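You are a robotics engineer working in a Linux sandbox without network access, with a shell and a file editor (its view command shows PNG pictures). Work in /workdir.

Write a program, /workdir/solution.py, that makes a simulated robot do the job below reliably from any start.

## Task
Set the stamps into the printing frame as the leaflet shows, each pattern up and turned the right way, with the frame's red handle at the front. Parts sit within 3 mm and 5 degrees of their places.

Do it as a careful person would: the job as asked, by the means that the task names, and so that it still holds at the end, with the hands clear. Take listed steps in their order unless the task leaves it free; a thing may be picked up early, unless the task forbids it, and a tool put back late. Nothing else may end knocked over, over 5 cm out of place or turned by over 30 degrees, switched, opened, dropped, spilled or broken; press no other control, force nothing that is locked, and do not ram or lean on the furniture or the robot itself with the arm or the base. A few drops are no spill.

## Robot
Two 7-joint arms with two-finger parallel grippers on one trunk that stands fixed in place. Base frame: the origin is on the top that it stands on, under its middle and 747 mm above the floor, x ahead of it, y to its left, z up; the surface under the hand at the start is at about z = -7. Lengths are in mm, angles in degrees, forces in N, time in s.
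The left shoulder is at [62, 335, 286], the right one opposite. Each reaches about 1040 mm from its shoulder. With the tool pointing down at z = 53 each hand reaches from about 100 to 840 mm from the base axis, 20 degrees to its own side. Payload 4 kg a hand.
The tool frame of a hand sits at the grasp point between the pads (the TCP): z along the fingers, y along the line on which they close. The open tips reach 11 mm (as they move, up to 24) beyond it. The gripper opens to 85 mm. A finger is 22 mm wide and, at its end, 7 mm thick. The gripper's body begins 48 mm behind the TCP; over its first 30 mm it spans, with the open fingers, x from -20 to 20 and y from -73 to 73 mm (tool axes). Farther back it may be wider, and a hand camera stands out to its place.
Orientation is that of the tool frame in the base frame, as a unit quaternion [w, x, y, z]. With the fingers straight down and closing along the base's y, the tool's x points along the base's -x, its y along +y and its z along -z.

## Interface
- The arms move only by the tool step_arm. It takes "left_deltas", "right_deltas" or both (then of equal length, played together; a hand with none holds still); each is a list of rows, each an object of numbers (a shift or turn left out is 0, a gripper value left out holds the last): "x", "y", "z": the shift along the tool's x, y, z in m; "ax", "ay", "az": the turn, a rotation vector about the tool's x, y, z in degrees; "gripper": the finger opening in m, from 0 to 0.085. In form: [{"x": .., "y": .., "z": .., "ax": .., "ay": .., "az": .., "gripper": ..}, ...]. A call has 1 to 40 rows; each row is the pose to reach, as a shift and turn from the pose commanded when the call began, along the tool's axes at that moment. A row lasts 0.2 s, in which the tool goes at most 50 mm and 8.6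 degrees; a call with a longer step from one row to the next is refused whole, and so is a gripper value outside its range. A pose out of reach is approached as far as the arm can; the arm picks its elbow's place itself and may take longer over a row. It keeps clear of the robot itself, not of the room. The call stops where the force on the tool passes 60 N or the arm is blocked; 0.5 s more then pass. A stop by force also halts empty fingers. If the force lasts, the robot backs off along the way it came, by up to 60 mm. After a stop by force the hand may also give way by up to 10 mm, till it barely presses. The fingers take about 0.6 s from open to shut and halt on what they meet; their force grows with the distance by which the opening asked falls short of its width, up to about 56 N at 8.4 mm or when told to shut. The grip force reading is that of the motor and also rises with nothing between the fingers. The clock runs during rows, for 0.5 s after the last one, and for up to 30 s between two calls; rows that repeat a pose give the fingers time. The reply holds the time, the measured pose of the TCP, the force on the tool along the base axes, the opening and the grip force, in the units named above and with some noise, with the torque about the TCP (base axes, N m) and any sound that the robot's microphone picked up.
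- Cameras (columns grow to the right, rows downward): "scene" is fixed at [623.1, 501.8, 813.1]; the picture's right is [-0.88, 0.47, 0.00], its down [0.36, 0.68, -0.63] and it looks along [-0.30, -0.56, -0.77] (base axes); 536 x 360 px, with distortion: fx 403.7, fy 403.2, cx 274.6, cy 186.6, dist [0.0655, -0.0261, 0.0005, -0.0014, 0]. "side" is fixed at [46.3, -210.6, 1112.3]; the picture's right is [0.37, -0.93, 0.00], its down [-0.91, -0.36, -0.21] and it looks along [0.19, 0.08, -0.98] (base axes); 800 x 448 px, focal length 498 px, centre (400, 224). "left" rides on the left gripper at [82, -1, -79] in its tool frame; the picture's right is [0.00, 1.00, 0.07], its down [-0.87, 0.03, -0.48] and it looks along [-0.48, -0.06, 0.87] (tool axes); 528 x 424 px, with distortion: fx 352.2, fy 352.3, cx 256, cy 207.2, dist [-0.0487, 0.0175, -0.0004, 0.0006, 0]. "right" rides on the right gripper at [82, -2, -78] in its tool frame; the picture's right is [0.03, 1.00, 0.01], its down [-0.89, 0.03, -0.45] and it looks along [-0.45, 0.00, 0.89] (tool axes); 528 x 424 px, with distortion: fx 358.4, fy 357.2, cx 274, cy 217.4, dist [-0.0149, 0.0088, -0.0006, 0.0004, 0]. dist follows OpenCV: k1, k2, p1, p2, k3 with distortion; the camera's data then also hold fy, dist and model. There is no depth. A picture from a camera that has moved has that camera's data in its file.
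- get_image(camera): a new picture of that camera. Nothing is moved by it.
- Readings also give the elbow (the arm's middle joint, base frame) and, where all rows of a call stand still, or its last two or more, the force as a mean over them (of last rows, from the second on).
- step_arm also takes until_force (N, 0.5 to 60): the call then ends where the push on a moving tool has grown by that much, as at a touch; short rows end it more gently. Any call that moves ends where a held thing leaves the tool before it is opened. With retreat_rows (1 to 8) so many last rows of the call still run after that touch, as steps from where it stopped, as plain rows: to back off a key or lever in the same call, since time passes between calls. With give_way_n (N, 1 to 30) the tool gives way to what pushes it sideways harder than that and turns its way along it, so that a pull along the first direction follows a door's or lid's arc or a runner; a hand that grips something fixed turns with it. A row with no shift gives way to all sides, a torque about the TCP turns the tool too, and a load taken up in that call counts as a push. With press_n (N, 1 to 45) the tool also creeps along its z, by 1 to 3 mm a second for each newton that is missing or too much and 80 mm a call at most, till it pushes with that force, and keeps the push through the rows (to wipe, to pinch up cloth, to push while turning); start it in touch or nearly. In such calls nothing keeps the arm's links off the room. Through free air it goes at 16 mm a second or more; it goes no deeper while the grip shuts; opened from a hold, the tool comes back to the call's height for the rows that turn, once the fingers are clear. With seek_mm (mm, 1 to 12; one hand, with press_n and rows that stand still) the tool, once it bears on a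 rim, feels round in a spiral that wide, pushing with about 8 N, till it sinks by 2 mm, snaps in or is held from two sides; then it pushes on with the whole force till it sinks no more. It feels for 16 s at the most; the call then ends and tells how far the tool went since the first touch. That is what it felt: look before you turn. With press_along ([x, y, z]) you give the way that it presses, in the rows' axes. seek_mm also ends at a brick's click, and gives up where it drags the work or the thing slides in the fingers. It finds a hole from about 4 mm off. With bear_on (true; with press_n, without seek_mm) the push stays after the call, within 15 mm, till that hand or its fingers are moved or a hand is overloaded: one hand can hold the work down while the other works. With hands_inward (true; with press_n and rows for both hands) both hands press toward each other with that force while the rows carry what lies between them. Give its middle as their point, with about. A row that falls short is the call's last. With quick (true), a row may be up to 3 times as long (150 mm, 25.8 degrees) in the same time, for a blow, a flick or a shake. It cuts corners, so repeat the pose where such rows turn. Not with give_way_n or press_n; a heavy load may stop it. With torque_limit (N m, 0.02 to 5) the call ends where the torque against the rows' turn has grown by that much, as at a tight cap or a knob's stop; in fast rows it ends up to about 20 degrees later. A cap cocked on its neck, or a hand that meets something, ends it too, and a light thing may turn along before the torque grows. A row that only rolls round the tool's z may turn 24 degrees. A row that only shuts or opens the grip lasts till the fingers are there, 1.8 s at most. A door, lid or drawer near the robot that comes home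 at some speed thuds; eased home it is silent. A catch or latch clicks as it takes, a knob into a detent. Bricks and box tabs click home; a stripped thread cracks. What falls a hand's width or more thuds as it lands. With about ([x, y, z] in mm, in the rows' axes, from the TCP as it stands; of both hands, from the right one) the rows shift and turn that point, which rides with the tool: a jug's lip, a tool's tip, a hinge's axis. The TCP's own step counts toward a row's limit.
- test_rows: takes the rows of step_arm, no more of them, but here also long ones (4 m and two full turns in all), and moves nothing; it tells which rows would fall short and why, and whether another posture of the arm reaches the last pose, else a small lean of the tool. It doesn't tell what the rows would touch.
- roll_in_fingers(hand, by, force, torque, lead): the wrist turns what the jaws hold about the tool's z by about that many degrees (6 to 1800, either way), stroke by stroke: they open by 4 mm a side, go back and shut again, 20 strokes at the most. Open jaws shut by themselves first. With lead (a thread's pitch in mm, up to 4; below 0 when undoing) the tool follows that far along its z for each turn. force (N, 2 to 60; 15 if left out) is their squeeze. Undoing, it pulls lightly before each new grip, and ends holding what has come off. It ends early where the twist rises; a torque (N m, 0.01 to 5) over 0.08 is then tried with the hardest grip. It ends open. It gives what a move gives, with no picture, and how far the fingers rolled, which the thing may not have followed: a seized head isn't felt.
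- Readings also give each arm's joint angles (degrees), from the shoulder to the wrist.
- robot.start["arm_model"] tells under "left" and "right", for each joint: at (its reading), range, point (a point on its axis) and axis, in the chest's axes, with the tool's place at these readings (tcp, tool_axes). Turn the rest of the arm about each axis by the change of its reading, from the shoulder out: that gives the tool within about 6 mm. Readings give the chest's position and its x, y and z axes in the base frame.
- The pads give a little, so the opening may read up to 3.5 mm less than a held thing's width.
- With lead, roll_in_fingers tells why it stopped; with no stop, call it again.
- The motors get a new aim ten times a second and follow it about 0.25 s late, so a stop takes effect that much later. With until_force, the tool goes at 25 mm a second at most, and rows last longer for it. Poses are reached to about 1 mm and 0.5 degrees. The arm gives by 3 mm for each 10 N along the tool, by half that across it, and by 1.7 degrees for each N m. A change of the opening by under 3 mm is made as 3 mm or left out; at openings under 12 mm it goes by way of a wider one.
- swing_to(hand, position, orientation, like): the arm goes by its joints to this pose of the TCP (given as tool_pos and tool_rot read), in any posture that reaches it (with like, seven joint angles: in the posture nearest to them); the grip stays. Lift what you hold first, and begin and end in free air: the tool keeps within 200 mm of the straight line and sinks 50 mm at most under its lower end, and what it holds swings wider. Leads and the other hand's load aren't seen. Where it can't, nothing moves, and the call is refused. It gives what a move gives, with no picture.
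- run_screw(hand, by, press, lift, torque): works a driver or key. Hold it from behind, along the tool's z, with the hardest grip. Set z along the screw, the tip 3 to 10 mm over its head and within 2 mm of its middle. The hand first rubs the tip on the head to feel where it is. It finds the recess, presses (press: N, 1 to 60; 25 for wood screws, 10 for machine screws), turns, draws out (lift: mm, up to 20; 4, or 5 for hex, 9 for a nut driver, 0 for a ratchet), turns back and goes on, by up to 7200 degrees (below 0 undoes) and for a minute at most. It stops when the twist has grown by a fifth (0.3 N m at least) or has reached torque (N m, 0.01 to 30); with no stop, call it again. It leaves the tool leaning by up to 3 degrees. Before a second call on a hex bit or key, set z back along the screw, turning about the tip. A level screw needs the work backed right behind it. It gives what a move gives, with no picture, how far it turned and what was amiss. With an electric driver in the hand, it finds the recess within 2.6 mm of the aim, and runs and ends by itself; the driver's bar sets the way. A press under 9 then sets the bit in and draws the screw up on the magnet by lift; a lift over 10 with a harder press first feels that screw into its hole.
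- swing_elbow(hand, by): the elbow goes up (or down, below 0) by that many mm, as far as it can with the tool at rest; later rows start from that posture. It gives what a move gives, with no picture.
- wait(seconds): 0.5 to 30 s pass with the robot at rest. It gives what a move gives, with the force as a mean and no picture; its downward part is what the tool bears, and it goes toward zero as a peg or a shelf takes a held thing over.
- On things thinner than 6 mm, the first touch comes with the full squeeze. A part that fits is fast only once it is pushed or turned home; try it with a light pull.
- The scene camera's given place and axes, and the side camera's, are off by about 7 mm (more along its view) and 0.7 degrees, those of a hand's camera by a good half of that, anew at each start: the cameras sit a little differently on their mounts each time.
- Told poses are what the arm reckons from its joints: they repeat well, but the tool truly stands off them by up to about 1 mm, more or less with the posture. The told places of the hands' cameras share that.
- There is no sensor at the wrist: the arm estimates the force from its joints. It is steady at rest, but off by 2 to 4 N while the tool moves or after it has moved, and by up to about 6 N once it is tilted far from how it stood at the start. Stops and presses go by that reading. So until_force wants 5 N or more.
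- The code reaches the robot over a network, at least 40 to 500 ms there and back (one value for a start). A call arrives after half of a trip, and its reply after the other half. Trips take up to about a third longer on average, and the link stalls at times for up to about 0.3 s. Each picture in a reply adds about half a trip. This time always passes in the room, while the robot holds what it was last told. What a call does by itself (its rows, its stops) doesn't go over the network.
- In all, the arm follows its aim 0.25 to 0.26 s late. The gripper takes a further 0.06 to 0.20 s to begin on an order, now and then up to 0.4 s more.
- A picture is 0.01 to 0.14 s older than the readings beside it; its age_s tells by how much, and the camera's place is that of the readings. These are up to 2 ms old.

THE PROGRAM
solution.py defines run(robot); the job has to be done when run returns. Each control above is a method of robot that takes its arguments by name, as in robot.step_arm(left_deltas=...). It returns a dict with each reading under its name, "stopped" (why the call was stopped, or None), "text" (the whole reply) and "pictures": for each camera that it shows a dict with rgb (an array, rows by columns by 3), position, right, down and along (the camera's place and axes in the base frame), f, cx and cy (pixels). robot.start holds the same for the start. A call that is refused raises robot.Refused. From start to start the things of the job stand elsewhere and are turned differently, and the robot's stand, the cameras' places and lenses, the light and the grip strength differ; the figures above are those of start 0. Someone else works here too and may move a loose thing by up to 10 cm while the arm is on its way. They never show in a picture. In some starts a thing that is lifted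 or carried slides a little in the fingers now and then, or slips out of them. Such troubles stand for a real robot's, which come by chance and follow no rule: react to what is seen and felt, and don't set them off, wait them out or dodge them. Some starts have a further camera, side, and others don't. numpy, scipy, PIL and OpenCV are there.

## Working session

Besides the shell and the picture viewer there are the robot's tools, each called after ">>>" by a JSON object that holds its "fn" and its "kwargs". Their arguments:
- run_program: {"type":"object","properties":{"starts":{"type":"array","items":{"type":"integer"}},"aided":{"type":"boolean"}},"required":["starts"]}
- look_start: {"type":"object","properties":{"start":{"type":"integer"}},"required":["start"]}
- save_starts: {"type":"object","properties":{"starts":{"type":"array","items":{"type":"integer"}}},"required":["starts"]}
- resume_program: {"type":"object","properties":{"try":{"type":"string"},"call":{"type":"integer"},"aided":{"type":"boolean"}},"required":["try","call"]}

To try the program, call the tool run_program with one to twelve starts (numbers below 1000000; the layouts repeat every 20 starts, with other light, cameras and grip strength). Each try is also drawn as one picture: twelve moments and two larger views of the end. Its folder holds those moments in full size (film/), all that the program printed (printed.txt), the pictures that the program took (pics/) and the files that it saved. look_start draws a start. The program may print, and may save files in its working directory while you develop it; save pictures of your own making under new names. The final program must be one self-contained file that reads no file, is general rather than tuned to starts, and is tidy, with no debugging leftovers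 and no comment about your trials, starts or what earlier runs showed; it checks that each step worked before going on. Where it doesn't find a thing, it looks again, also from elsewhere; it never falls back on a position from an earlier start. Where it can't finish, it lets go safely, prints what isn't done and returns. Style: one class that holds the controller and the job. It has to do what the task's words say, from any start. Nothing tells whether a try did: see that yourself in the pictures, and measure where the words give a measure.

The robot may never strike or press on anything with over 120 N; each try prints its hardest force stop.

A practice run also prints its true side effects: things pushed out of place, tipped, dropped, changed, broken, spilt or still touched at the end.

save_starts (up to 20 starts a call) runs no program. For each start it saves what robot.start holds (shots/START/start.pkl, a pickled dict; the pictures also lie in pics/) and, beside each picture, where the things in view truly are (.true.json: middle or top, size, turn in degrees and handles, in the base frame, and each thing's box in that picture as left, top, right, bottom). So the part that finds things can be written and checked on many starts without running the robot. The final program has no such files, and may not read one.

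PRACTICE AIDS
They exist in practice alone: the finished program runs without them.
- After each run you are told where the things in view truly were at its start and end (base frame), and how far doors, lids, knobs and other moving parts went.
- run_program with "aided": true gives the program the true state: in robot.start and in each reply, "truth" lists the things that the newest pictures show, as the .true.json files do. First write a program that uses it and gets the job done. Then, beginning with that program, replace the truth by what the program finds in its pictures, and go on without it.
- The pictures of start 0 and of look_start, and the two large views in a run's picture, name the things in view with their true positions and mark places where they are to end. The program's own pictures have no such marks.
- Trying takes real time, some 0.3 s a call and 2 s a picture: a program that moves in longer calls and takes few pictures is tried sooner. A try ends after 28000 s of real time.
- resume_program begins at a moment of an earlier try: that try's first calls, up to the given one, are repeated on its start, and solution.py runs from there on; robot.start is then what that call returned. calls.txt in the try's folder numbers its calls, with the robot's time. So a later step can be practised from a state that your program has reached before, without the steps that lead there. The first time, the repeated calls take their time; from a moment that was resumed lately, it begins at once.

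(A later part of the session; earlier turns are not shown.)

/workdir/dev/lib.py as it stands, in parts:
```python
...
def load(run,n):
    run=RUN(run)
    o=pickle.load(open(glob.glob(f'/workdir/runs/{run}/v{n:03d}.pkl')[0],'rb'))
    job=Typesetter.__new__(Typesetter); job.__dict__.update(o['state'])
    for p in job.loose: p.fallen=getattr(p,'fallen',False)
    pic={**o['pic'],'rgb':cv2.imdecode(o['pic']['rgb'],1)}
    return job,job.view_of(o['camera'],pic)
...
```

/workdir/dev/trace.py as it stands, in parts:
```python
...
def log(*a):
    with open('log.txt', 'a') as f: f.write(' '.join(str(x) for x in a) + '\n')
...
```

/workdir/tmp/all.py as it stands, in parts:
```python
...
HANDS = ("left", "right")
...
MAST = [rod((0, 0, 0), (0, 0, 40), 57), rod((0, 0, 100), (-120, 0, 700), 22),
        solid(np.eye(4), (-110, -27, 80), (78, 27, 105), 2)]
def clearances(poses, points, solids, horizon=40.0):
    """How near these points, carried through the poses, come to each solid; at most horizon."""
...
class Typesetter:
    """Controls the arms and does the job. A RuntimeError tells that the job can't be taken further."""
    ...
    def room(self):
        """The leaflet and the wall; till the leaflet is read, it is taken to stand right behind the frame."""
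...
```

```bash
cd /workdir/dev && cat > t49.py <<'EOF'
from lib import *
import re
for d in sorted(sum([glob.glob(f'/workdir/runs/{int(a):03d}_*') for a in sys.argv[1:]],[])):
    E=[];job=None
    for f in sorted(glob.glob(d+'/v*.pkl')):
        o=pickle.load(open(f,'rb')); E+=[o['state']['readings'][h+'_elbow'] for h in HANDS]
    E+=[list(map(float,m.split())) for m in re.findall(r' el \[([^]]*)\]',open(d+'/log.txt').read())]
    job=Typesetter.__new__(Typesetter); job.__dict__.update(o['state']); E=np.array(E)
    m=np.array([clearances(np.eye(4),e[None],[MAST[1]]+job.room(),400.) for e in E])
    print(d[-14:],'mast %.0f'%m[:,0].min(),E[m[:,0].argmin()].round(),'leaflet %.0f wall %.0f low %.0f'%(*m[:,1:].min(0),E[:,2].min()))
EOF
OMP_NUM_THREADS=1 python t49.py 22 30 31 32
```

```text
ns/022_start23 mast 83 [-14. -62. 602.] leaflet 375 wall 312 low 433
ns/022_start25 mast 109 [ 13.  66. 610.] leaflet 400 wall 366 low 441
ns/022_start26 mast 103 [ 19.  48. 595.] leaflet 351 wall 291 low 443
ns/022_start27 mast 53 [ -9. -15. 517.] leaflet 337 wall 267 low 442
ns/022_start28 mast 51 [-56. -61. 589.] leaflet 397 wall 305 low 402
ns/022_start29 mast 70 [-56. -81. 605.] leaflet 400 wall 308 low 453
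ns/022_start30 mast 82 [-22. -69. 606.] leaflet 400 wall 400 low 390
ns/022_start31 mast 170 [106.  -6. 550.] leaflet 400 wall 324 low 449
ns/022_start32 mast 104 [-181.  -84.  528.] leaflet 400 wall 371 low 429
ns/022_start34 mast 47 [-17.   2. 539.] leaflet 400 wall 297 low 457
030_start10019 mast 60 [ -3.   6. 532.] leaflet 386 wall 297 low 407
030_start12008 mast 161 [110. -67. 417.] leaflet 375 wall 302 low 417
ns/030_start43 mast 55 [ -6.  28. 497.] leaflet 372 wall 312 low 434
ns/030_start45 mast 89 [ 18. -19. 567.] leaflet 358 wall 173 low 427
ns/030_start46 mast 52 [-30.  38. 576.] leaflet 400 wall 363 low 408
ns/030_start49 mast 84 [ 18.  -6. 551.] leaflet 383 wall 250 low 453
ns/030_start50 mast 89 [-48. -96. 619.] leaflet 244 wall 207 low 169
ns/030_start51 mast 47 [-27.  25. 563.] leaflet 368 wall 281 low 436
ns/030_start52 mast 88 [ 16. -23. 571.] leaflet 384 wall 347 low 426
ns/030_start54 mast 58 [ -3. -19. 512.] leaflet 400 wall 320 low 483
ns/031_start25 mast 176 [117.  15. 520.] leaflet 311 wall 242 low 420
ns/031_start28 mast 67 [  6. -24. 507.] leaflet 306 wall 242 low 382
ns/031_start45 mast 78 [ 15.   5. 536.] leaflet 353 wall 244 low 402
ns/031_start50 mast 88 [-46. -94. 618.] leaflet 351 wall 251 low 377
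ns/032_start50 mast 52 [-34.  43. 579.] leaflet 370 wall 342 low 437
```

```bash
cd /workdir/dev && cat > t50.py <<'EOF'
from lib import *
import re
R=[]
for d in sorted(glob.glob('/workdir/runs/0[123]*_start*')):
    for f in sorted(glob.glob(d+'/v*.pkl')):
        try: o=pickle.load(open(f,'rb')); r=o['state']['readings']; h=o['camera']; e=np.array(r[h+'_elbow'])
        except Exception: continue
        R.append((float(clearances(np.eye(4),e[None],[MAST[1]],400.)[0]),f[14:],h,e.round(),r[h+'_contact_force'],r[h+'_joint angles']))
R.sort(key=lambda r:r[0]); print(len(R),np.histogram([r[0] for r in R],[0,30,40,50,60,70,80,90,100,110,120,130,140,150])[0])
for r in R[:22]: print('%.0f'%r[0],*r[1:])
EOF
OMP_NUM_THREADS=1 python t50.py; grep -l "blocked\|passed 60\|60 N" ../runs/*/log.txt | head -20
```

```text
6452 [ 0  1 12 18  9 16 32 40 50 43 36 44 46]
40 010_start13/v011.pkl right [-41. -34. 568.] [-0.2, 0.5, 0.9] [-72.4, -47.4, -40.5, 130.2, -19.3, 77.9, -38.3]
44 013_start9/v061.pkl right [-17.  18. 510.] [-0.4, 1.2, -0.7] [103.9, 57.1, 68.8, 104.8, -33.7, 65.4, -98.0]
45 013_start9/v060.pkl right [-16.  19. 509.] [-2.0, 2.5, -0.6] [103.9, 57.2, 68.8, 104.7, -33.8, 65.7, -97.9]
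46 018_start15/v054.pkl right [-26. -21. 559.] [-0.2, 0.2, 0.4] [-77.4, -48.9, -131.2, 90.7, -41.6, 59.4, -27.1]
47 030_start51/v052.pkl left [-27.  25. 563.] [0.4, 1.2, 0.4] [-77.0, -48.2, -133.3, 90.4, -38.9, 59.2, 23.9]
47 018_start4/v104.pkl left [-26.  24. 561.] [0.1, 0.3, 0.0] [106.9, 48.6, 37.1, 83.7, -31.9, 58.7, -19.4]
47 022_start34/v062.pkl left [-17.   2. 539.] [1.0, -1.3, -0.8] [-79.6, -52.4, -132.4, 88.2, -20.4, 71.0, -123.6]
47 018_start7/v093.pkl left [-40.  43. 577.] [0.4, -0.4, 0.2] [-73.8, -45.6, -135.6, 96.5, -48.8, 45.0, 44.6]
47 020_start3/v088.pkl right [-15.  32. 488.] [-0.4, -0.5, -0.6] [-80.7, -60.6, -124.0, 69.4, -48.8, 73.4, 9.5]
48 019_start4/v106.pkl left [-26.  25. 563.] [-0.2, 0.4, 0.4] [107.0, 48.3, 36.5, 84.3, -31.5, 57.8, -20.0]
49 018_start4/v021.pkl left [-15.   1. 537.] [-0.5, 1.3, 0.9] [103.9, 53.0, 24.6, 98.6, 66.2, 31.0, -123.7]
50 013_start4/v059.pkl left [-24.  25. 563.] [0.4, 1.1, -0.1] [106.6, 48.2, 36.1, 83.8, -30.8, 58.4, -20.2]
50 022_start34/v061.pkl left [-15.   4. 542.] [-0.6, -0.6, -1.8] [-79.8, -51.8, -133.2, 88.5, -19.4, 70.6, -124.5]
50 020_start1/v083.pkl left [-13. -38. 478.] [1.4, 0.5, -0.1] [-80.9, -62.1, -116.4, 72.8, 125.2, -76.2, -173.9]
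50 019_start8/v018.pkl left [-41.  48. 582.] [-0.4, -0.3, 0.0] [-73.3, -44.6, -131.6, 99.3, -40.3, 54.9, 47.0]
51 016_start14/v058.pkl left [-10. -23. 504.] [1.7, -1.7, -4.8] [102.3, 58.1, 44.6, 81.0, -13.7, 81.1, -132.3]
51 022_start28/v047.pkl right [-56. -61. 589.] [-0.2, -0.8, -1.1] [-69.8, -43.2, -127.5, 105.5, -42.1, 53.7, -43.1]
52 019_start15/v078.pkl right [-11.   3. 533.] [0.9, -1.0, -0.7] [-80.7, -53.4, -136.4, 77.5, -37.9, 64.2, 9.7]
52 030_start46/v027.pkl left [-30.  38. 576.] [2.6, -0.2, 0.9] [-76.0, -46.0, -141.1, 91.4, -33.6, 54.8, -5.7]
52 032_start50/v065.pkl left [-34.  43. 579.] [-0.5, 0.2, 2.2] [109.4, 45.2, 41.0, 131.6, -2.4, -25.1, -40.5]
53 022_start27/v050.pkl left [ -9. -15. 517.] [0.4, -0.2, 1.4] [102.9, 55.9, 66.4, 97.2, -44.0, 71.6, -116.0]
53 016_start14/v057.pkl left [ -9. -22. 507.] [2.5, -1.5, -1.7] [102.2, 57.7, 44.9, 81.4, -14.3, 80.7, -131.7]
../runs/013_start4/log.txt
../runs/016_start21/log.txt
../runs/018_start12/log.txt
../runs/020_start12/log.txt
```

```bash
cd /workdir && ./build.sh final && wc -l solution.py && awk 'length>120' solution.py | wc -l && python -m pyflakes solution.py 2>&1 | head; cat build.sh; ls; ls runs 2>/dev/null | tail -5
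```

```text
1793 solution.py
1793 solution.py
0
python3.13: No module named pyflakes
#!/bin/sh
cd /workdir
if [ "$1" = final ]; then cat src/*.py > solution.py; else cat src/*.py dev/trace.py $1 > solution.py; fi
python -c "import ast;ast.parse(open('/workdir/solution.py').read())" && wc -l solution.py
build.sh
dev
mont.py
pics
runs
shots
solution.py
src
start0
tmp
031_start25
031_start28
031_start45
031_start50
032_start50
```

```bash
cd /workdir && sed -n 1,520p solution.py
```

```text
"""Sets the stamps and border strips into the printing frame as the leaflet shows.

Lengths are in mm and angles in degrees. Poses are 4 x 4 matrices in the base frame.
The shapes below are proportions: their true size is measured in the pictures.
"""
import contextlib
import functools
import itertools
from collections import Counter
from types import SimpleNamespace as Record

import cv2
import numpy as np
from scipy import ndimage, optimize
from scipy.sparse.csgraph import connected_components
from scipy.spatial.transform import Rotation

HANDS = ("left", "right")
OTHER_HAND = {"left": "right", "right": "left"}
HAND_SIGN = {"left": -1, "right": 1}
UP = np.array([0.0, 0.0, 1.0])
TOOL_DOWN = np.diag([1.0, -1.0, -1.0])
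WIDE_OPEN, HAND_LENGTH, WRIST_REACH, ROLL_LIMIT = 85.0, 310.0, (248.0, 728.0), 165.0

# A piece (stamp or strip) has its origin in the middle of its underside.
WOOD_TOP, PLATE_TOP, RELIEF_TOP, BEVEL = 20.6, 23.35, 25.7, 0.5
STAMP_HALF, STRIP_HALF = (18.0, 18.0), (98.0, 8.0)
PIECE_MIDDLE = np.array([[0.0, 0.0, RELIEF_TOP / 2]])
DASH_PITCH, DASHES = 24.05, 8
SYMMETRY = {"chevron": 360, "bar": 180, "cross": 90, "dot": 90, "diamond": 90, "strip": 180}
STAMPS = [kind for kind in SYMMETRY if kind != "strip"]

# The frame has its origin in the middle of its top face and its handle toward -y.
FRAME_HALF, FRAME_HEIGHT, POCKET_DEPTH = (111.1, 121.1), 24.0, 8.0
CELL_HALF, SLOT_HALF = (18.55, 18.55), (98.9, 8.55)
HANDLE_HALF, HANDLE_OUT = 34.0, 12.0
COLUMN_PITCH, ROW_PITCH = 40.2, 55.2
CELLS = [(COLUMN_PITCH * column, ROW_PITCH * row) for row in (1, 0, -1) for column in range(-2, 3)]
SLOTS = [(0.0, 100.4), (0.0, -100.4)]
POCKETS = CELLS + SLOTS
POCKET_NAMES = [f"{row} row, stamp {number}" for row in ("back", "middle", "front") for number in range(1, 6)]
POCKET_NAMES += ["back strip", "front strip"]
STEPS = [range(0, 5), range(5, 10), range(10, 15), range(15, 17)]

# The leaflet has its origin under the middle of its lower edge and leans back toward +y, where the wall is.
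SHEET_HALF, SHEET_LENGTH, SHEET_SLOPE, WALL_BEHIND = 210.0, 305.0, 60.0, 175.0
PANEL_PLACE = (126.0, 73.0)

# Heights: of the finger tips over a held piece's underside, and of that over the table while it is carried.
TIP_HEIGHT, CARRY_HEIGHT = 10.0, 57.0

# The leading corner's way into a pocket: shift toward the two walls, height over the rim, share of each tilt.
CORNER_FIRST = [(-0.8, -3, 17, 1, 1), (-1.5, -3, 8, 1, 1), (-2.3, -3, 2, 1, 1), (-2.3, -3, 2, 1, 1),
                (-2.3, -3, -3, 1, 1), (-2.3, -3, -3, 1, 1), (0, -3, -3, 1, 1), (2, -2.5, -3, 1, 1),
                (2, -2.5, -3, 0.7, 1), (2, -2.5, -3, 0.3, 1), (1.6, -2, -3, 0, 1), (1.3, 0, -3, 0, 1),
                (1.3, 2, -3, 0, 1), (1.3, 2, -3, 0, 0.7), (1.3, 2, -3, 0, 0.35), (1, 1.6, -3.5, 0, 0),
                (0.6, 0.8, -4.5, 0, 0)]


def amended(record, **changes):
    return Record(**{**vars(record), **changes})


# ---------------------------------------------------------------- geometry

def turn(x=0.0, y=0.0, z=0.0):
    return Rotation.from_rotvec([x, y, z], degrees=True).as_matrix()


def turn_of(rotation):
    return Rotation.from_matrix(rotation[..., :3, :3]).as_rotvec(degrees=True)


def make_pose(place=(0, 0, 0), rotation=np.eye(3)):
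    pose = np.eye(4)
    pose[:3, :3], pose[:3, 3] = rotation, place
    return pose


def inverse(pose):
    return make_pose(-pose[:3, :3].T @ pose[:3, 3], pose[:3, :3].T)


def shifted(pose, shift):
    return make_pose(shift) @ pose


def transform(pose, points):
    return np.asarray(points, float) @ pose[:3, :3].T + pose[:3, 3]


def heading(vector):
    return np.degrees(np.arctan2(vector[1], vector[0]))


def wrap(angle, period=360):
    return (angle + period / 2) % period - period / 2


def apart(first, second):
    """Level distance between two poses."""
    return np.linalg.norm(first[:2, 3] - second[:2, 3])


def grid(xs, ys, z=0.0):
    x, y = np.meshgrid(xs, ys)
    return np.stack([x, y, np.full_like(x, z, dtype=float)], -1)


def corners(low, high):
    return np.array(list(itertools.product(*zip(low, high))), float)


def rectangle(half_x, half_y, x=0.0, y=0.0):
    return np.array([[-1, -1], [1, -1], [1, 1], [-1, 1]]) * [half_x, half_y] + [x, y]


# ---------------------------------------------------------------- shapes

def half_size(kind):
    return np.array(STRIP_HALF if kind == "strip" else STAMP_HALF)


def piece_box(kind):
    x, y = half_size(kind)
    return np.array([[-x, -y, 0.0], [x, y, RELIEF_TOP]])


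def relief(kind):
    """Outlines of the white pattern, anticlockwise; a hole runs clockwise."""
    arrow = np.array([[0.8, 0], [-10.8, 13.7], [-13.8, 11.3], [-4.5, 0], [-13.8, -11.3], [-10.8, -13.7]])
    rhombus = np.array([[1.0, 0], [0, 1], [-1, 0], [0, -1]])
    arm = np.array([[3.6, -3.6], [14.1, -3.6], [14.1, 3.6]])
    return {
        "chevron": [arrow, arrow + [13.1, 0]],
        "bar": [rectangle(13.5, 2.4, 0, y) for y in (-10, 0, 10)],
        "cross": [np.vstack([arm @ turn(z=90 * i)[:2, :2].T for i in range(4)])],
        "dot": [rectangle(4.2, 4.2, x, y) for x in (-8, 8) for y in (-8, 8)],
        "diamond": [15.3 * rhombus, 9.7 * rhombus[::-1]],
        "strip": [rectangle(7.7, 2.6, DASH_PITCH * (i - (DASHES - 1) / 2)) for i in range(DASHES)],
    }[kind]


def pattern(kind, points):
    """Whiteness (0 to 1) of a piece's face at these points of it, slightly blurred."""
    middle, zoom = np.array([440, 120]), 4
    canvas = np.zeros(2 * middle[::-1], np.uint8)
    cv2.fillPoly(canvas, [np.round(outline * zoom + middle).astype(np.int32) for outline in relief(kind)], 1)
    canvas = cv2.GaussianBlur(canvas.astype(np.float32), None, 0.8 * zoom)
    return sample(canvas, points[..., :2] * zoom + middle)


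def edges(outline, z, step, side=0, bright=0, wall=0.0, slack=0.0):
    """Points along an outline, one a row: place (3), tangent (3), side, bright, wall, slack.

    side: 1 if the edge shows only where the wall under it faces the camera, -1 if only where it doesn't.
    bright: 1 if the inside is the brighter, -1 if the darker. wall, slack: doubt in its height and place.
    """
    rows = []
    for start, end in zip(outline, np.roll(outline, -1, axis=0)):
        length = np.linalg.norm(end - start)
        along = (end - start) / length
        count = max(1, round((length - 2) / step))
        for distance in 1 + (np.arange(count) + 0.5) / count * (length - 2):
            rows.append([*(start + along * distance), z, *along, 0, side, bright, wall, slack])
    return np.array(rows)


def relief_edges(kind, z, step, yaw=0, place=(0, 0), slack=0.0):
    outlines = [outline @ turn(z=yaw)[:2, :2].T + place for outline in relief(kind)]
    return np.vstack([edges(outline, z, step, side, 1, wall, slack)
                      for outline in outlines for side, wall in ((-1, 0), (1, 1.5))])


def piece_edges(kind):
    plate = rectangle(*(half_size(kind) - BEVEL))
    return np.vstack([edges(plate, PLATE_TOP, 3, side=-1, bright=-1), edges(plate, WOOD_TOP, 3, side=1, bright=-1),
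                      edges(rectangle(*half_size(kind)), 1.2, 3, side=1, slack=0.2),
                      relief_edges(kind, RELIEF_TOP, 2.5)])


def faces(low, high):
    """A box's faces, the top first: each with its pose, z outward, and the box's half size in those axes."""
    middle, half = np.add(low, high) / 2, np.subtract(high, low) / 2
    return [Record(pose=make_pose(middle + half * rotation[:, 2], rotation), half=np.abs(half @ rotation))
            for rotation in (turn(), turn(x=90), turn(x=180), turn(x=-90), turn(y=90), turn(y=-90))]


def block_faces(kind):
    x, y = half_size(kind) - BEVEL
    return faces((-x, -y, BEVEL), (x, y, WOOD_TOP))


def face_edges(face):
    """The edges round a face of a piece's wooden block, which is brighter than the plate on it."""
    rows = edges(rectangle(*face.half[:2]), 0, 2.5, slack=0.3)
    rows[:, :3], rows[:, 3:6] = transform(face.pose, rows[:, :3]), rows[:, 3:6] @ face.pose[:3, :3].T
    rows[:, 7] = (rows[:, 2] > WOOD_TOP - 0.1) * (face.pose[2, 2] < 0.5)
    return rows


def frame_edges():
    parts = [edges(rectangle(*FRAME_HALF), 0, 4, side=-1),
             edges(rectangle(*FRAME_HALF), -FRAME_HEIGHT, 4, side=1, slack=0.3)]
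    for x, y in SLOTS:
        parts.append(edges(rectangle(*SLOT_HALF, x, y)[::-1], 0, 4))
    for x, y in CELLS:
        pocket = rectangle(*CELL_HALF, x, y)[::-1]
        floor = edges(pocket, -POCKET_DEPTH, 4, side=1, slack=0.4)
        under_brass = (floor[:, 3] == 0) & (np.abs(floor[:, 0]) < STRIP_HALF[0])
        parts += [edges(pocket, 0, 4), floor[under_brass]]
    return np.vstack(parts)


EDGES = {kind: piece_edges(kind) for kind in SYMMETRY}
FRAME_EDGES = frame_edges()


def tip_reach(gap):
    """How far the finger tips reach beyond the TCP at this opening."""
    return np.sqrt(57.15 ** 2 - (gap / 2 - 5.4) ** 2) - 32.8


def hand_boxes(gap):
    """Boxes (low corner, high corner) in the tool frame round the hand; the fingers come first."""
    tip, pad = tip_reach(gap), gap / 2
    boxes = []
    for low, high in (((-11, pad, tip - 5.5), (11, pad + 7.2, tip)),
                      ((-11, pad, tip - 40), (11, pad + 14.3, tip - 5.5)),
                      ((-17, pad, tip - 62), (17, pad + 33, tip - 40)),
                      ((-19, 0, -78), (19, max(60, pad + 31), -48))):
        boxes += [(low, high), ((low[0], -high[1], low[2]), (high[0], -low[1], high[2]))]
    return boxes + [((-38, -44, -135), (38, 44, -70)), ((-68, -25, -130), (-38, 25, -75)),
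                    ((38, -24, -130), (110, 24, -70)), ((-42, -42, -350), (42, 42, -135)),
                    ((42, -48, -195), (90, 48, -135))]


# ---------------------------------------------------------------- pictures

def sample(image, pixels):
    pixels = np.asarray(pixels, np.float32)
    flat = pixels.reshape(-1, pixels.shape[-2] if pixels.ndim > 2 else 1, 2)
    values = cv2.remap(image, flat, None, cv2.INTER_LINEAR) if pixels.size else np.empty(0)
    return values.reshape(pixels.shape[:-1] + image.shape[2:])


def told_camera(picture):
    axes = np.array([picture["right"], picture["down"], picture["along"]]).T
    return make_pose(picture["position"], Rotation.from_matrix(axes).as_matrix())


def woodness(rgb):
    """Brightness wherever a picture is warmer in colour than the table, and 0 elsewhere."""
    warmth, grey = np.log((rgb[..., 0] + 8) / (rgb[..., 2] + 8)), rgb.mean(2)
    table = np.percentile(warmth[grey >= np.median(grey)], 25)
    return (rgb[..., 1] * np.clip((warmth - table - 0.08) / 0.22, 0, 1)).astype(np.float32)


def make_view(picture):
    """A picture with its camera; 'free' marks the pixels that the hand doesn't hide."""
    rgb = cv2.GaussianBlur(picture["rgb"].astype(np.float32), None, 0.6)
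    free = np.zeros(rgb.shape[:2], np.float32)
    free[3:-3, 3:-3] = 1
    return Record(rgb=rgb, grey=rgb.mean(2), red=np.log((rgb[..., 0] + 8) / (rgb[..., 1] + 8)), free=free,
                  wood=woodness(rgb), told=told_camera(picture), camera=told_camera(picture),
                  focal=np.array([picture["f"], picture.get("fy", picture["f"])]),
                  centre=np.array([picture["cx"], picture["cy"]]) - 0.5,
                  dist=np.array(picture.get("dist", np.zeros(5))))


def project(view, points, camera=None):
    local = transform(inverse(view.camera if camera is None else camera), points)
    depth = np.maximum(local[..., 2], 1.0)
    x, y = np.clip(local[..., 0] / depth, -9, 9), np.clip(local[..., 1] / depth, -9, 9)
    k1, k2, p1, p2, k3 = view.dist
    r2 = np.minimum(x * x + y * y, 2.0)
    gain = 1 + r2 * (k1 + r2 * (k2 + r2 * k3))
    bent = np.stack([x * gain + 2 * p1 * x * y + p2 * (r2 + 2 * x * x),
                     y * gain + 2 * p2 * x * y + p1 * (r2 + 2 * y * y)], -1)
    return bent * view.focal + view.centre


def in_sight(view, points):
    return sample(view.free, project(view, points)) > 0.99


def hiding(view, solids, rim=3):
    """The view with these solids (each given by its corners) masked out."""
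    free = view.free.copy()
    for points in solids:
        hull = cv2.convexHull(np.round(project(view, points)).astype(np.int32))
        cv2.fillConvexPoly(free, hull, 0)
        cv2.polylines(free, [hull], True, 0, 2 * rim)
    return amended(view, free=free)


def plan_view(view, z, cell):
    """The part of the level plane z that the view shows: its points, their pixels and which are in sight."""
    eye = view.camera[:3, 3]
    span = np.linspace(-1.6, 1.6, 65) * (eye[2] - z)
    rough = grid(eye[0] + span, eye[1] + span, z)
    rough = np.vstack([rough[in_sight(view, rough)], eye])
    low, high = rough.min(0) - 20, rough.max(0) + 20
    points = grid(np.arange(low[0], high[0], cell), np.arange(low[1], high[1], cell), z)
    pixels = project(view, points)
    return points, pixels, sample(view.free, pixels) > 0.99


def correlation(first, second):
    first, second = first - first.mean(), second - second.mean()
    return float((first * second).sum() / (np.linalg.norm(first) * np.linalg.norm(second) + 1e-6))


def peaks(score, least, spacing):
    rows, columns = np.nonzero((score > least) & (score == ndimage.maximum_filter(score, spacing)))
    return sorted(zip(rows, columns), key=lambda at: -score[at])


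# ---------------------------------------------------------------- fitting shapes to edges

def edge_profiles(view, model, pose, scale, reach):
    """The picture's contrast across each visible model edge, and how the edge moves with the pose."""
    points = transform(pose, model[:, :3] * scale)
    tangents = model[:, 3:6] @ pose[:3, :3].T
    facing = (np.cross(tangents, pose[:3, 2]) * (view.camera[:3, 3] - points)).sum(1)
    wanted = model[:, 6] * facing >= 0
    keep = wanted & in_sight(view, points)
    if keep.sum() < 20:
        return None
    model, points, tangents = model[keep], points[keep], tangents[keep]
    pixels = project(view, points)
    along = project(view, points + tangents) - pixels
    along /= np.linalg.norm(along, axis=1, keepdims=True) + 1e-9
    outward = along[:, ::-1] * [-1, 1]
    slide = np.stack([((project(view, points + axis) - pixels) * outward).sum(1) for axis in pose[:3, :3].T], 1)
    half = int(2 * reach * np.median(np.linalg.norm(slide, axis=1))) + 6
    offsets = np.arange(-half - 1, half + 2) / 2
    across = pixels[:, None] + offsets[:, None] * outward[:, None]
    colour = sum(sample(view.rgb, across + step * along[:, None]) for step in (-1.2, 0, 1.2)) / 3
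    change = colour[:, :-2] - colour[:, 2:]
    bright = model[:, 7:8]
    contrast = np.where(bright == 0, np.sqrt((change ** 2).mean(2)), np.maximum(bright * change.mean(2), 0))
    contrast *= sample(view.free, across[:, 1:-1]) > 0.5
    strength = contrast ** 2 / (contrast ** 2 + (1.5 + 0.06 * colour[:, 1:-1].mean(2)) ** 2)
    doubt = np.hypot(model[:, 8] * slide[:, 2], model[:, 9] * np.linalg.norm(slide, axis=1))
    return Record(model=model, contrast=contrast, strength=strength, half=half, doubt=doubt,
                  shown=keep.sum() / wanted.sum(),
                  slope=np.hstack([slide, np.radians(np.cross(model[:, :3] * scale, slide))]))


def nudged(pose, step):
    return pose @ make_pose(step[:3], turn(*step[3:6]))


def search_edges(view, model, pose, scale, steps, blur):
    """The pose, of those that these steps (shift and turn, one a row) lead to, whose edges show best."""
    size = np.abs(model[:, :2]).max() * scale
    reach = np.abs(steps[:, :3]).max() * 1.5 + np.radians(np.abs(steps[:, 3:]).max()) * size
    seen = edge_profiles(view, model[::max(1, len(model) // 700)], pose, scale, reach)
    if seen is None:
        return pose
    width = 2 * blur * np.median(np.linalg.norm(seen.slope[:, :3], axis=1))
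    strength = ndimage.gaussian_filter1d(seen.strength, width, axis=1)
    index = np.clip(np.round(2 * seen.slope @ steps.T).astype(int) + seen.half, 0, 2 * seen.half)
    return nudged(pose, steps[np.take_along_axis(strength, index, 1).sum(0).argmax()])


def lattice(spans, counts):
    """Steps for search_edges: 2 * count + 1 values within each of the six spans."""
    axes = [np.linspace(-span, span, 2 * count + 1) for span, count in zip(spans, counts)]
    return np.stack(np.meshgrid(*axes), -1).reshape(-1, 6)


def fit_edges(view, model, pose, scale, freedom, reaches=(2.0, 1.0)):
    """Refines a pose; freedom is how far each of its three shifts and three turns may be off."""
    prior = np.diag(1 / np.maximum([*freedom, 0.2], 1e-4) ** 2)
    total = np.zeros(7)
    for reach in reaches:
        seen = edge_profiles(view, model, pose, scale, reach)
        if seen is None:
            return Record(pose=pose, quality=0.0, lead=0, shown=0.0, points=np.empty((0, 3)))
        before, at, after = seen.contrast[:, :-2], seen.contrast[:, 1:-1], seen.contrast[:, 2:]
        ridge = (at > before) & (at >= after)
        fraction = np.where(ridge, (after - before) / np.maximum(2 * (2 * at - before - after), 1e-6), 0)
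        places = (np.arange(1, 2 * seen.half) - seen.half + fraction) / 2
        merit = ridge * seen.strength[:, 1:-1] * np.sqrt(at / (at.max(1, keepdims=True) + 1e-6))
        slope = np.hstack([seen.slope, seen.model[:, 7:8]])  # the last unknown: how far white bleeds into black
        step = np.zeros(7)
        for spread in np.geomspace(seen.half / 4, 0.45, 8):
            variance = spread ** 2 + seen.doubt ** 2
            miss = places - (slope @ step)[:, None]
            pull = merit * np.exp(-miss ** 2 / (2 * variance[:, None]))
            aim = (pull * places).sum(1) / (pull.sum(1) + 1e-9)
            weighted = slope.T * (pull.sum(1) / (pull.sum(1) + 0.15) / (4 * variance))
            step = np.linalg.solve(weighted @ slope + prior, weighted @ aim - prior @ total)
        pose = nudged(pose, step)
        total[:6] += step[:6]
    near = np.abs(places - (slope @ step)[:, None]) < 0.9 + seen.doubt[:, None]
    found = (merit * near).max(1) > 0.25
    return Record(pose=pose, quality=found.mean(), lead=found.sum() - (~found).sum(), shown=seen.shown,
                  points=seen.model[found, :3])


def best_in_line(view, model, fit, scale, freedom, pitch):
    """What repeats along its length fits nearly as well one pitch farther along; only its ends tell."""
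    rivals = [fit_edges(view, model, fit.pose @ make_pose((step * scale, 0, 0)), scale, freedom)
              for step in (-pitch, pitch)]
    return max([fit] + rivals, key=lambda rival: rival.lead + 12 * (rival is fit))


# ---------------------------------------------------------------- finding things

def likeness(view, kind, pose, scale):
    """How well (up to 1) the view shows this piece's white pattern on black at this pose."""
    x, y = half_size(kind) - 2.5
    face = grid(np.linspace(-x, x, int(1.5 * x)), np.linspace(-y, y, int(1.5 * y)), RELIEF_TOP - 0.5)
    points = transform(pose, face * scale)
    seen = in_sight(view, points)
    if seen.mean() < 0.3 or (view.camera[:3, 3] - points[0, 0]) @ pose[:3, 2] < 0:
        return 0.0
    grey, white = sample(view.grey, project(view, points))[seen], pattern(kind, face)[seen]
    if np.average(grey, weights=white ** 2 + 1e-9) < 1.3 * np.average(grey, weights=(1 - white) ** 2):
        return 0.0
    return correlation(np.sqrt(grey), white)


def fit_piece(view, kind, pose, scale, freedom=(4, 4, 0.5, 0, 0, 6), above=0.0):
    """Refines a piece's pose by those of its edges that lie above this height on it."""
    model = EDGES[kind][EDGES[kind][:, 2] > above]
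    piece = fit_edges(view, model, pose, scale, freedom, (3.0, 1.0))
    if kind == "strip":
        piece = best_in_line(view, model, piece, scale, freedom, DASH_PITCH)
    piece.kind, piece.fallen, piece.likeness = kind, False, likeness(view, kind, piece.pose, scale)
    piece.good, piece.score = piece.likeness > 0.72 and piece.quality > 0.62, piece.likeness + piece.quality
    return piece


def stamp_guesses(points, grey, seen, cell):
    """Kind, place and heading wherever the plan view resembles a stamp's pattern."""
    span = np.arange(-11, 12) * cell
    patch = grid(span, span)
    disc = (np.linalg.norm(patch, axis=2) < 16.3).astype(np.float32)
    mean, square = (cv2.filter2D(image, -1, disc / disc.sum()) for image in (grey, grey * grey))
    spread = np.sqrt((np.maximum(square - mean ** 2, 0) + (0.03 * mean) ** 2 + 1e-3) * disc.sum())
    options = [(kind, yaw) for kind in STAMPS for yaw in range(0, SYMMETRY[kind], 10)]
    best, choice = np.zeros_like(grey), np.zeros(grey.shape, int)
    for number, (kind, yaw) in enumerate(options):
        template = pattern(kind, patch @ turn(z=yaw))
        template = (template - np.average(template, weights=disc)) * disc
        score = cv2.filter2D(grey, -1, template / np.linalg.norm(template))
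        choice[score > best] = number
        best = np.maximum(best, score)
    best *= (cv2.filter2D(seen.astype(np.float32), -1, disc / disc.sum()) > 0.9) / spread
    return [(options[choice[at]][0], points[at], options[choice[at]][1]) for at in peaks(best, 0.6, 11)[:60]]


def strip_guesses(view, points, grey, seen, cell, scale):
    """Kind, place and heading wherever white dashes line up so that only one place of a strip explains them."""
    ground = cv2.morphologyEx(grey, cv2.MORPH_OPEN, cv2.getStructuringElement(cv2.MORPH_ELLIPSE, (9, 9)))
    top = cv2.dilate(grey, np.ones((5, 5), np.uint8))
    labels, _ = ndimage.label(seen & (grey > 1.2 * ground) & (grey > (ground + top) / 2))
    dashes = []
    for number, box in enumerate(ndimage.find_objects(labels), 1):
        blob = points[box][labels[box] == number]
        if 45 < len(blob) * cell ** 2 < 160:
            spread, axes = np.linalg.eigh(np.cov(blob.T / scale))
            if 3.6 < np.sqrt(spread[2]) < 5.8 and spread[1] < 6.5:
                dashes.append((blob.mean(0), axes[:, 2]))
    if not dashes:
        return []
    middles, axes = map(np.array, zip(*dashes))
    between = (middles[:, None] - middles) / scale
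    length = np.linalg.norm(between, axis=2)
    linked = (np.abs(length - DASH_PITCH) < 3.5) & (np.abs((between * axes).sum(2)) > 0.95 * length)
    count, chains = connected_components(linked & linked.T)
    guesses = []
    for chain in (middles[chains == number] for number in range(count)):
        if not 3 <= len(chain) <= DASHES:
            continue
        axis = np.linalg.svd(chain - chain.mean(0))[2][0]
        pitch, missing = axis * DASH_PITCH * scale, DASHES - len(chain)
        beyond = chain.mean(0) + np.outer([-1, 1], pitch) * (len(chain) / 2 + 0.85)
        ends = in_sight(view, beyond)
        if not missing or ends.sum() == 1:
            guesses.append(("strip", chain.mean(0) + pitch * missing / 2 * (1 if ends[0] else -1), heading(axis)))
    return guesses


def piece_guesses(view, floor, scale):
    """Kind and rough pose of what looks like a piece that lies pattern up at about this height."""
    cell, rise = 1.5, (RELIEF_TOP - 0.5) * scale
    points, pixels, seen = plan_view(view, floor + rise, cell * scale)
    blur = 0.4 * cell * view.focal[0] / (view.camera[2, 3] - floor)
    grey = np.sqrt(sample(cv2.GaussianBlur(view.grey, None, blur), pixels))
    return [(kind, make_pose(place - rise * UP, turn(z=yaw))) for kind, place, yaw
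            in strip_guesses(view, points, grey, seen, cell, scale) + stamp_guesses(points, grey, seen, cell)]


def find_pieces(view, floor, scale, freedom=(4, 4, 0.5, 0, 0, 6)):
    """The pieces that lie flat and pattern up at this height."""
    pieces = []
    for kind, pose in piece_guesses(view, floor, scale):
        if all(apart(pose, other.pose) > 22 * scale for other in pieces):
            piece = fit_piece(view, kind, pose, scale, freedom)
            if piece.good:
                pieces.append(piece)
    return pieces


def fit_tilted(view, kind, pose, scale):
    """Refines the pose of a piece that needn't lie flat and may be sunk in a pocket."""
    freedom = (8, 8, 8, 12, 12, 8)
    rough = fit_piece(view, kind, pose, scale, freedom, POCKET_DEPTH)
    return fit_piece(view, kind, rough.pose, scale, freedom, POCKET_DEPTH)


def fit_seated(view, kind, seat, scale):
    """Fits a piece by its pattern and tells whether it is down in this seat. Only a near view tells its height."""
    play = (240 / np.linalg.norm(view.camera[:3, 3] - transform(seat, RELIEF_TOP * scale * UP))) ** 2
    piece = fit_piece(view, kind, seat, scale, (3, 3, play, play * (kind != "strip"), play, 3), PLATE_TOP)
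```

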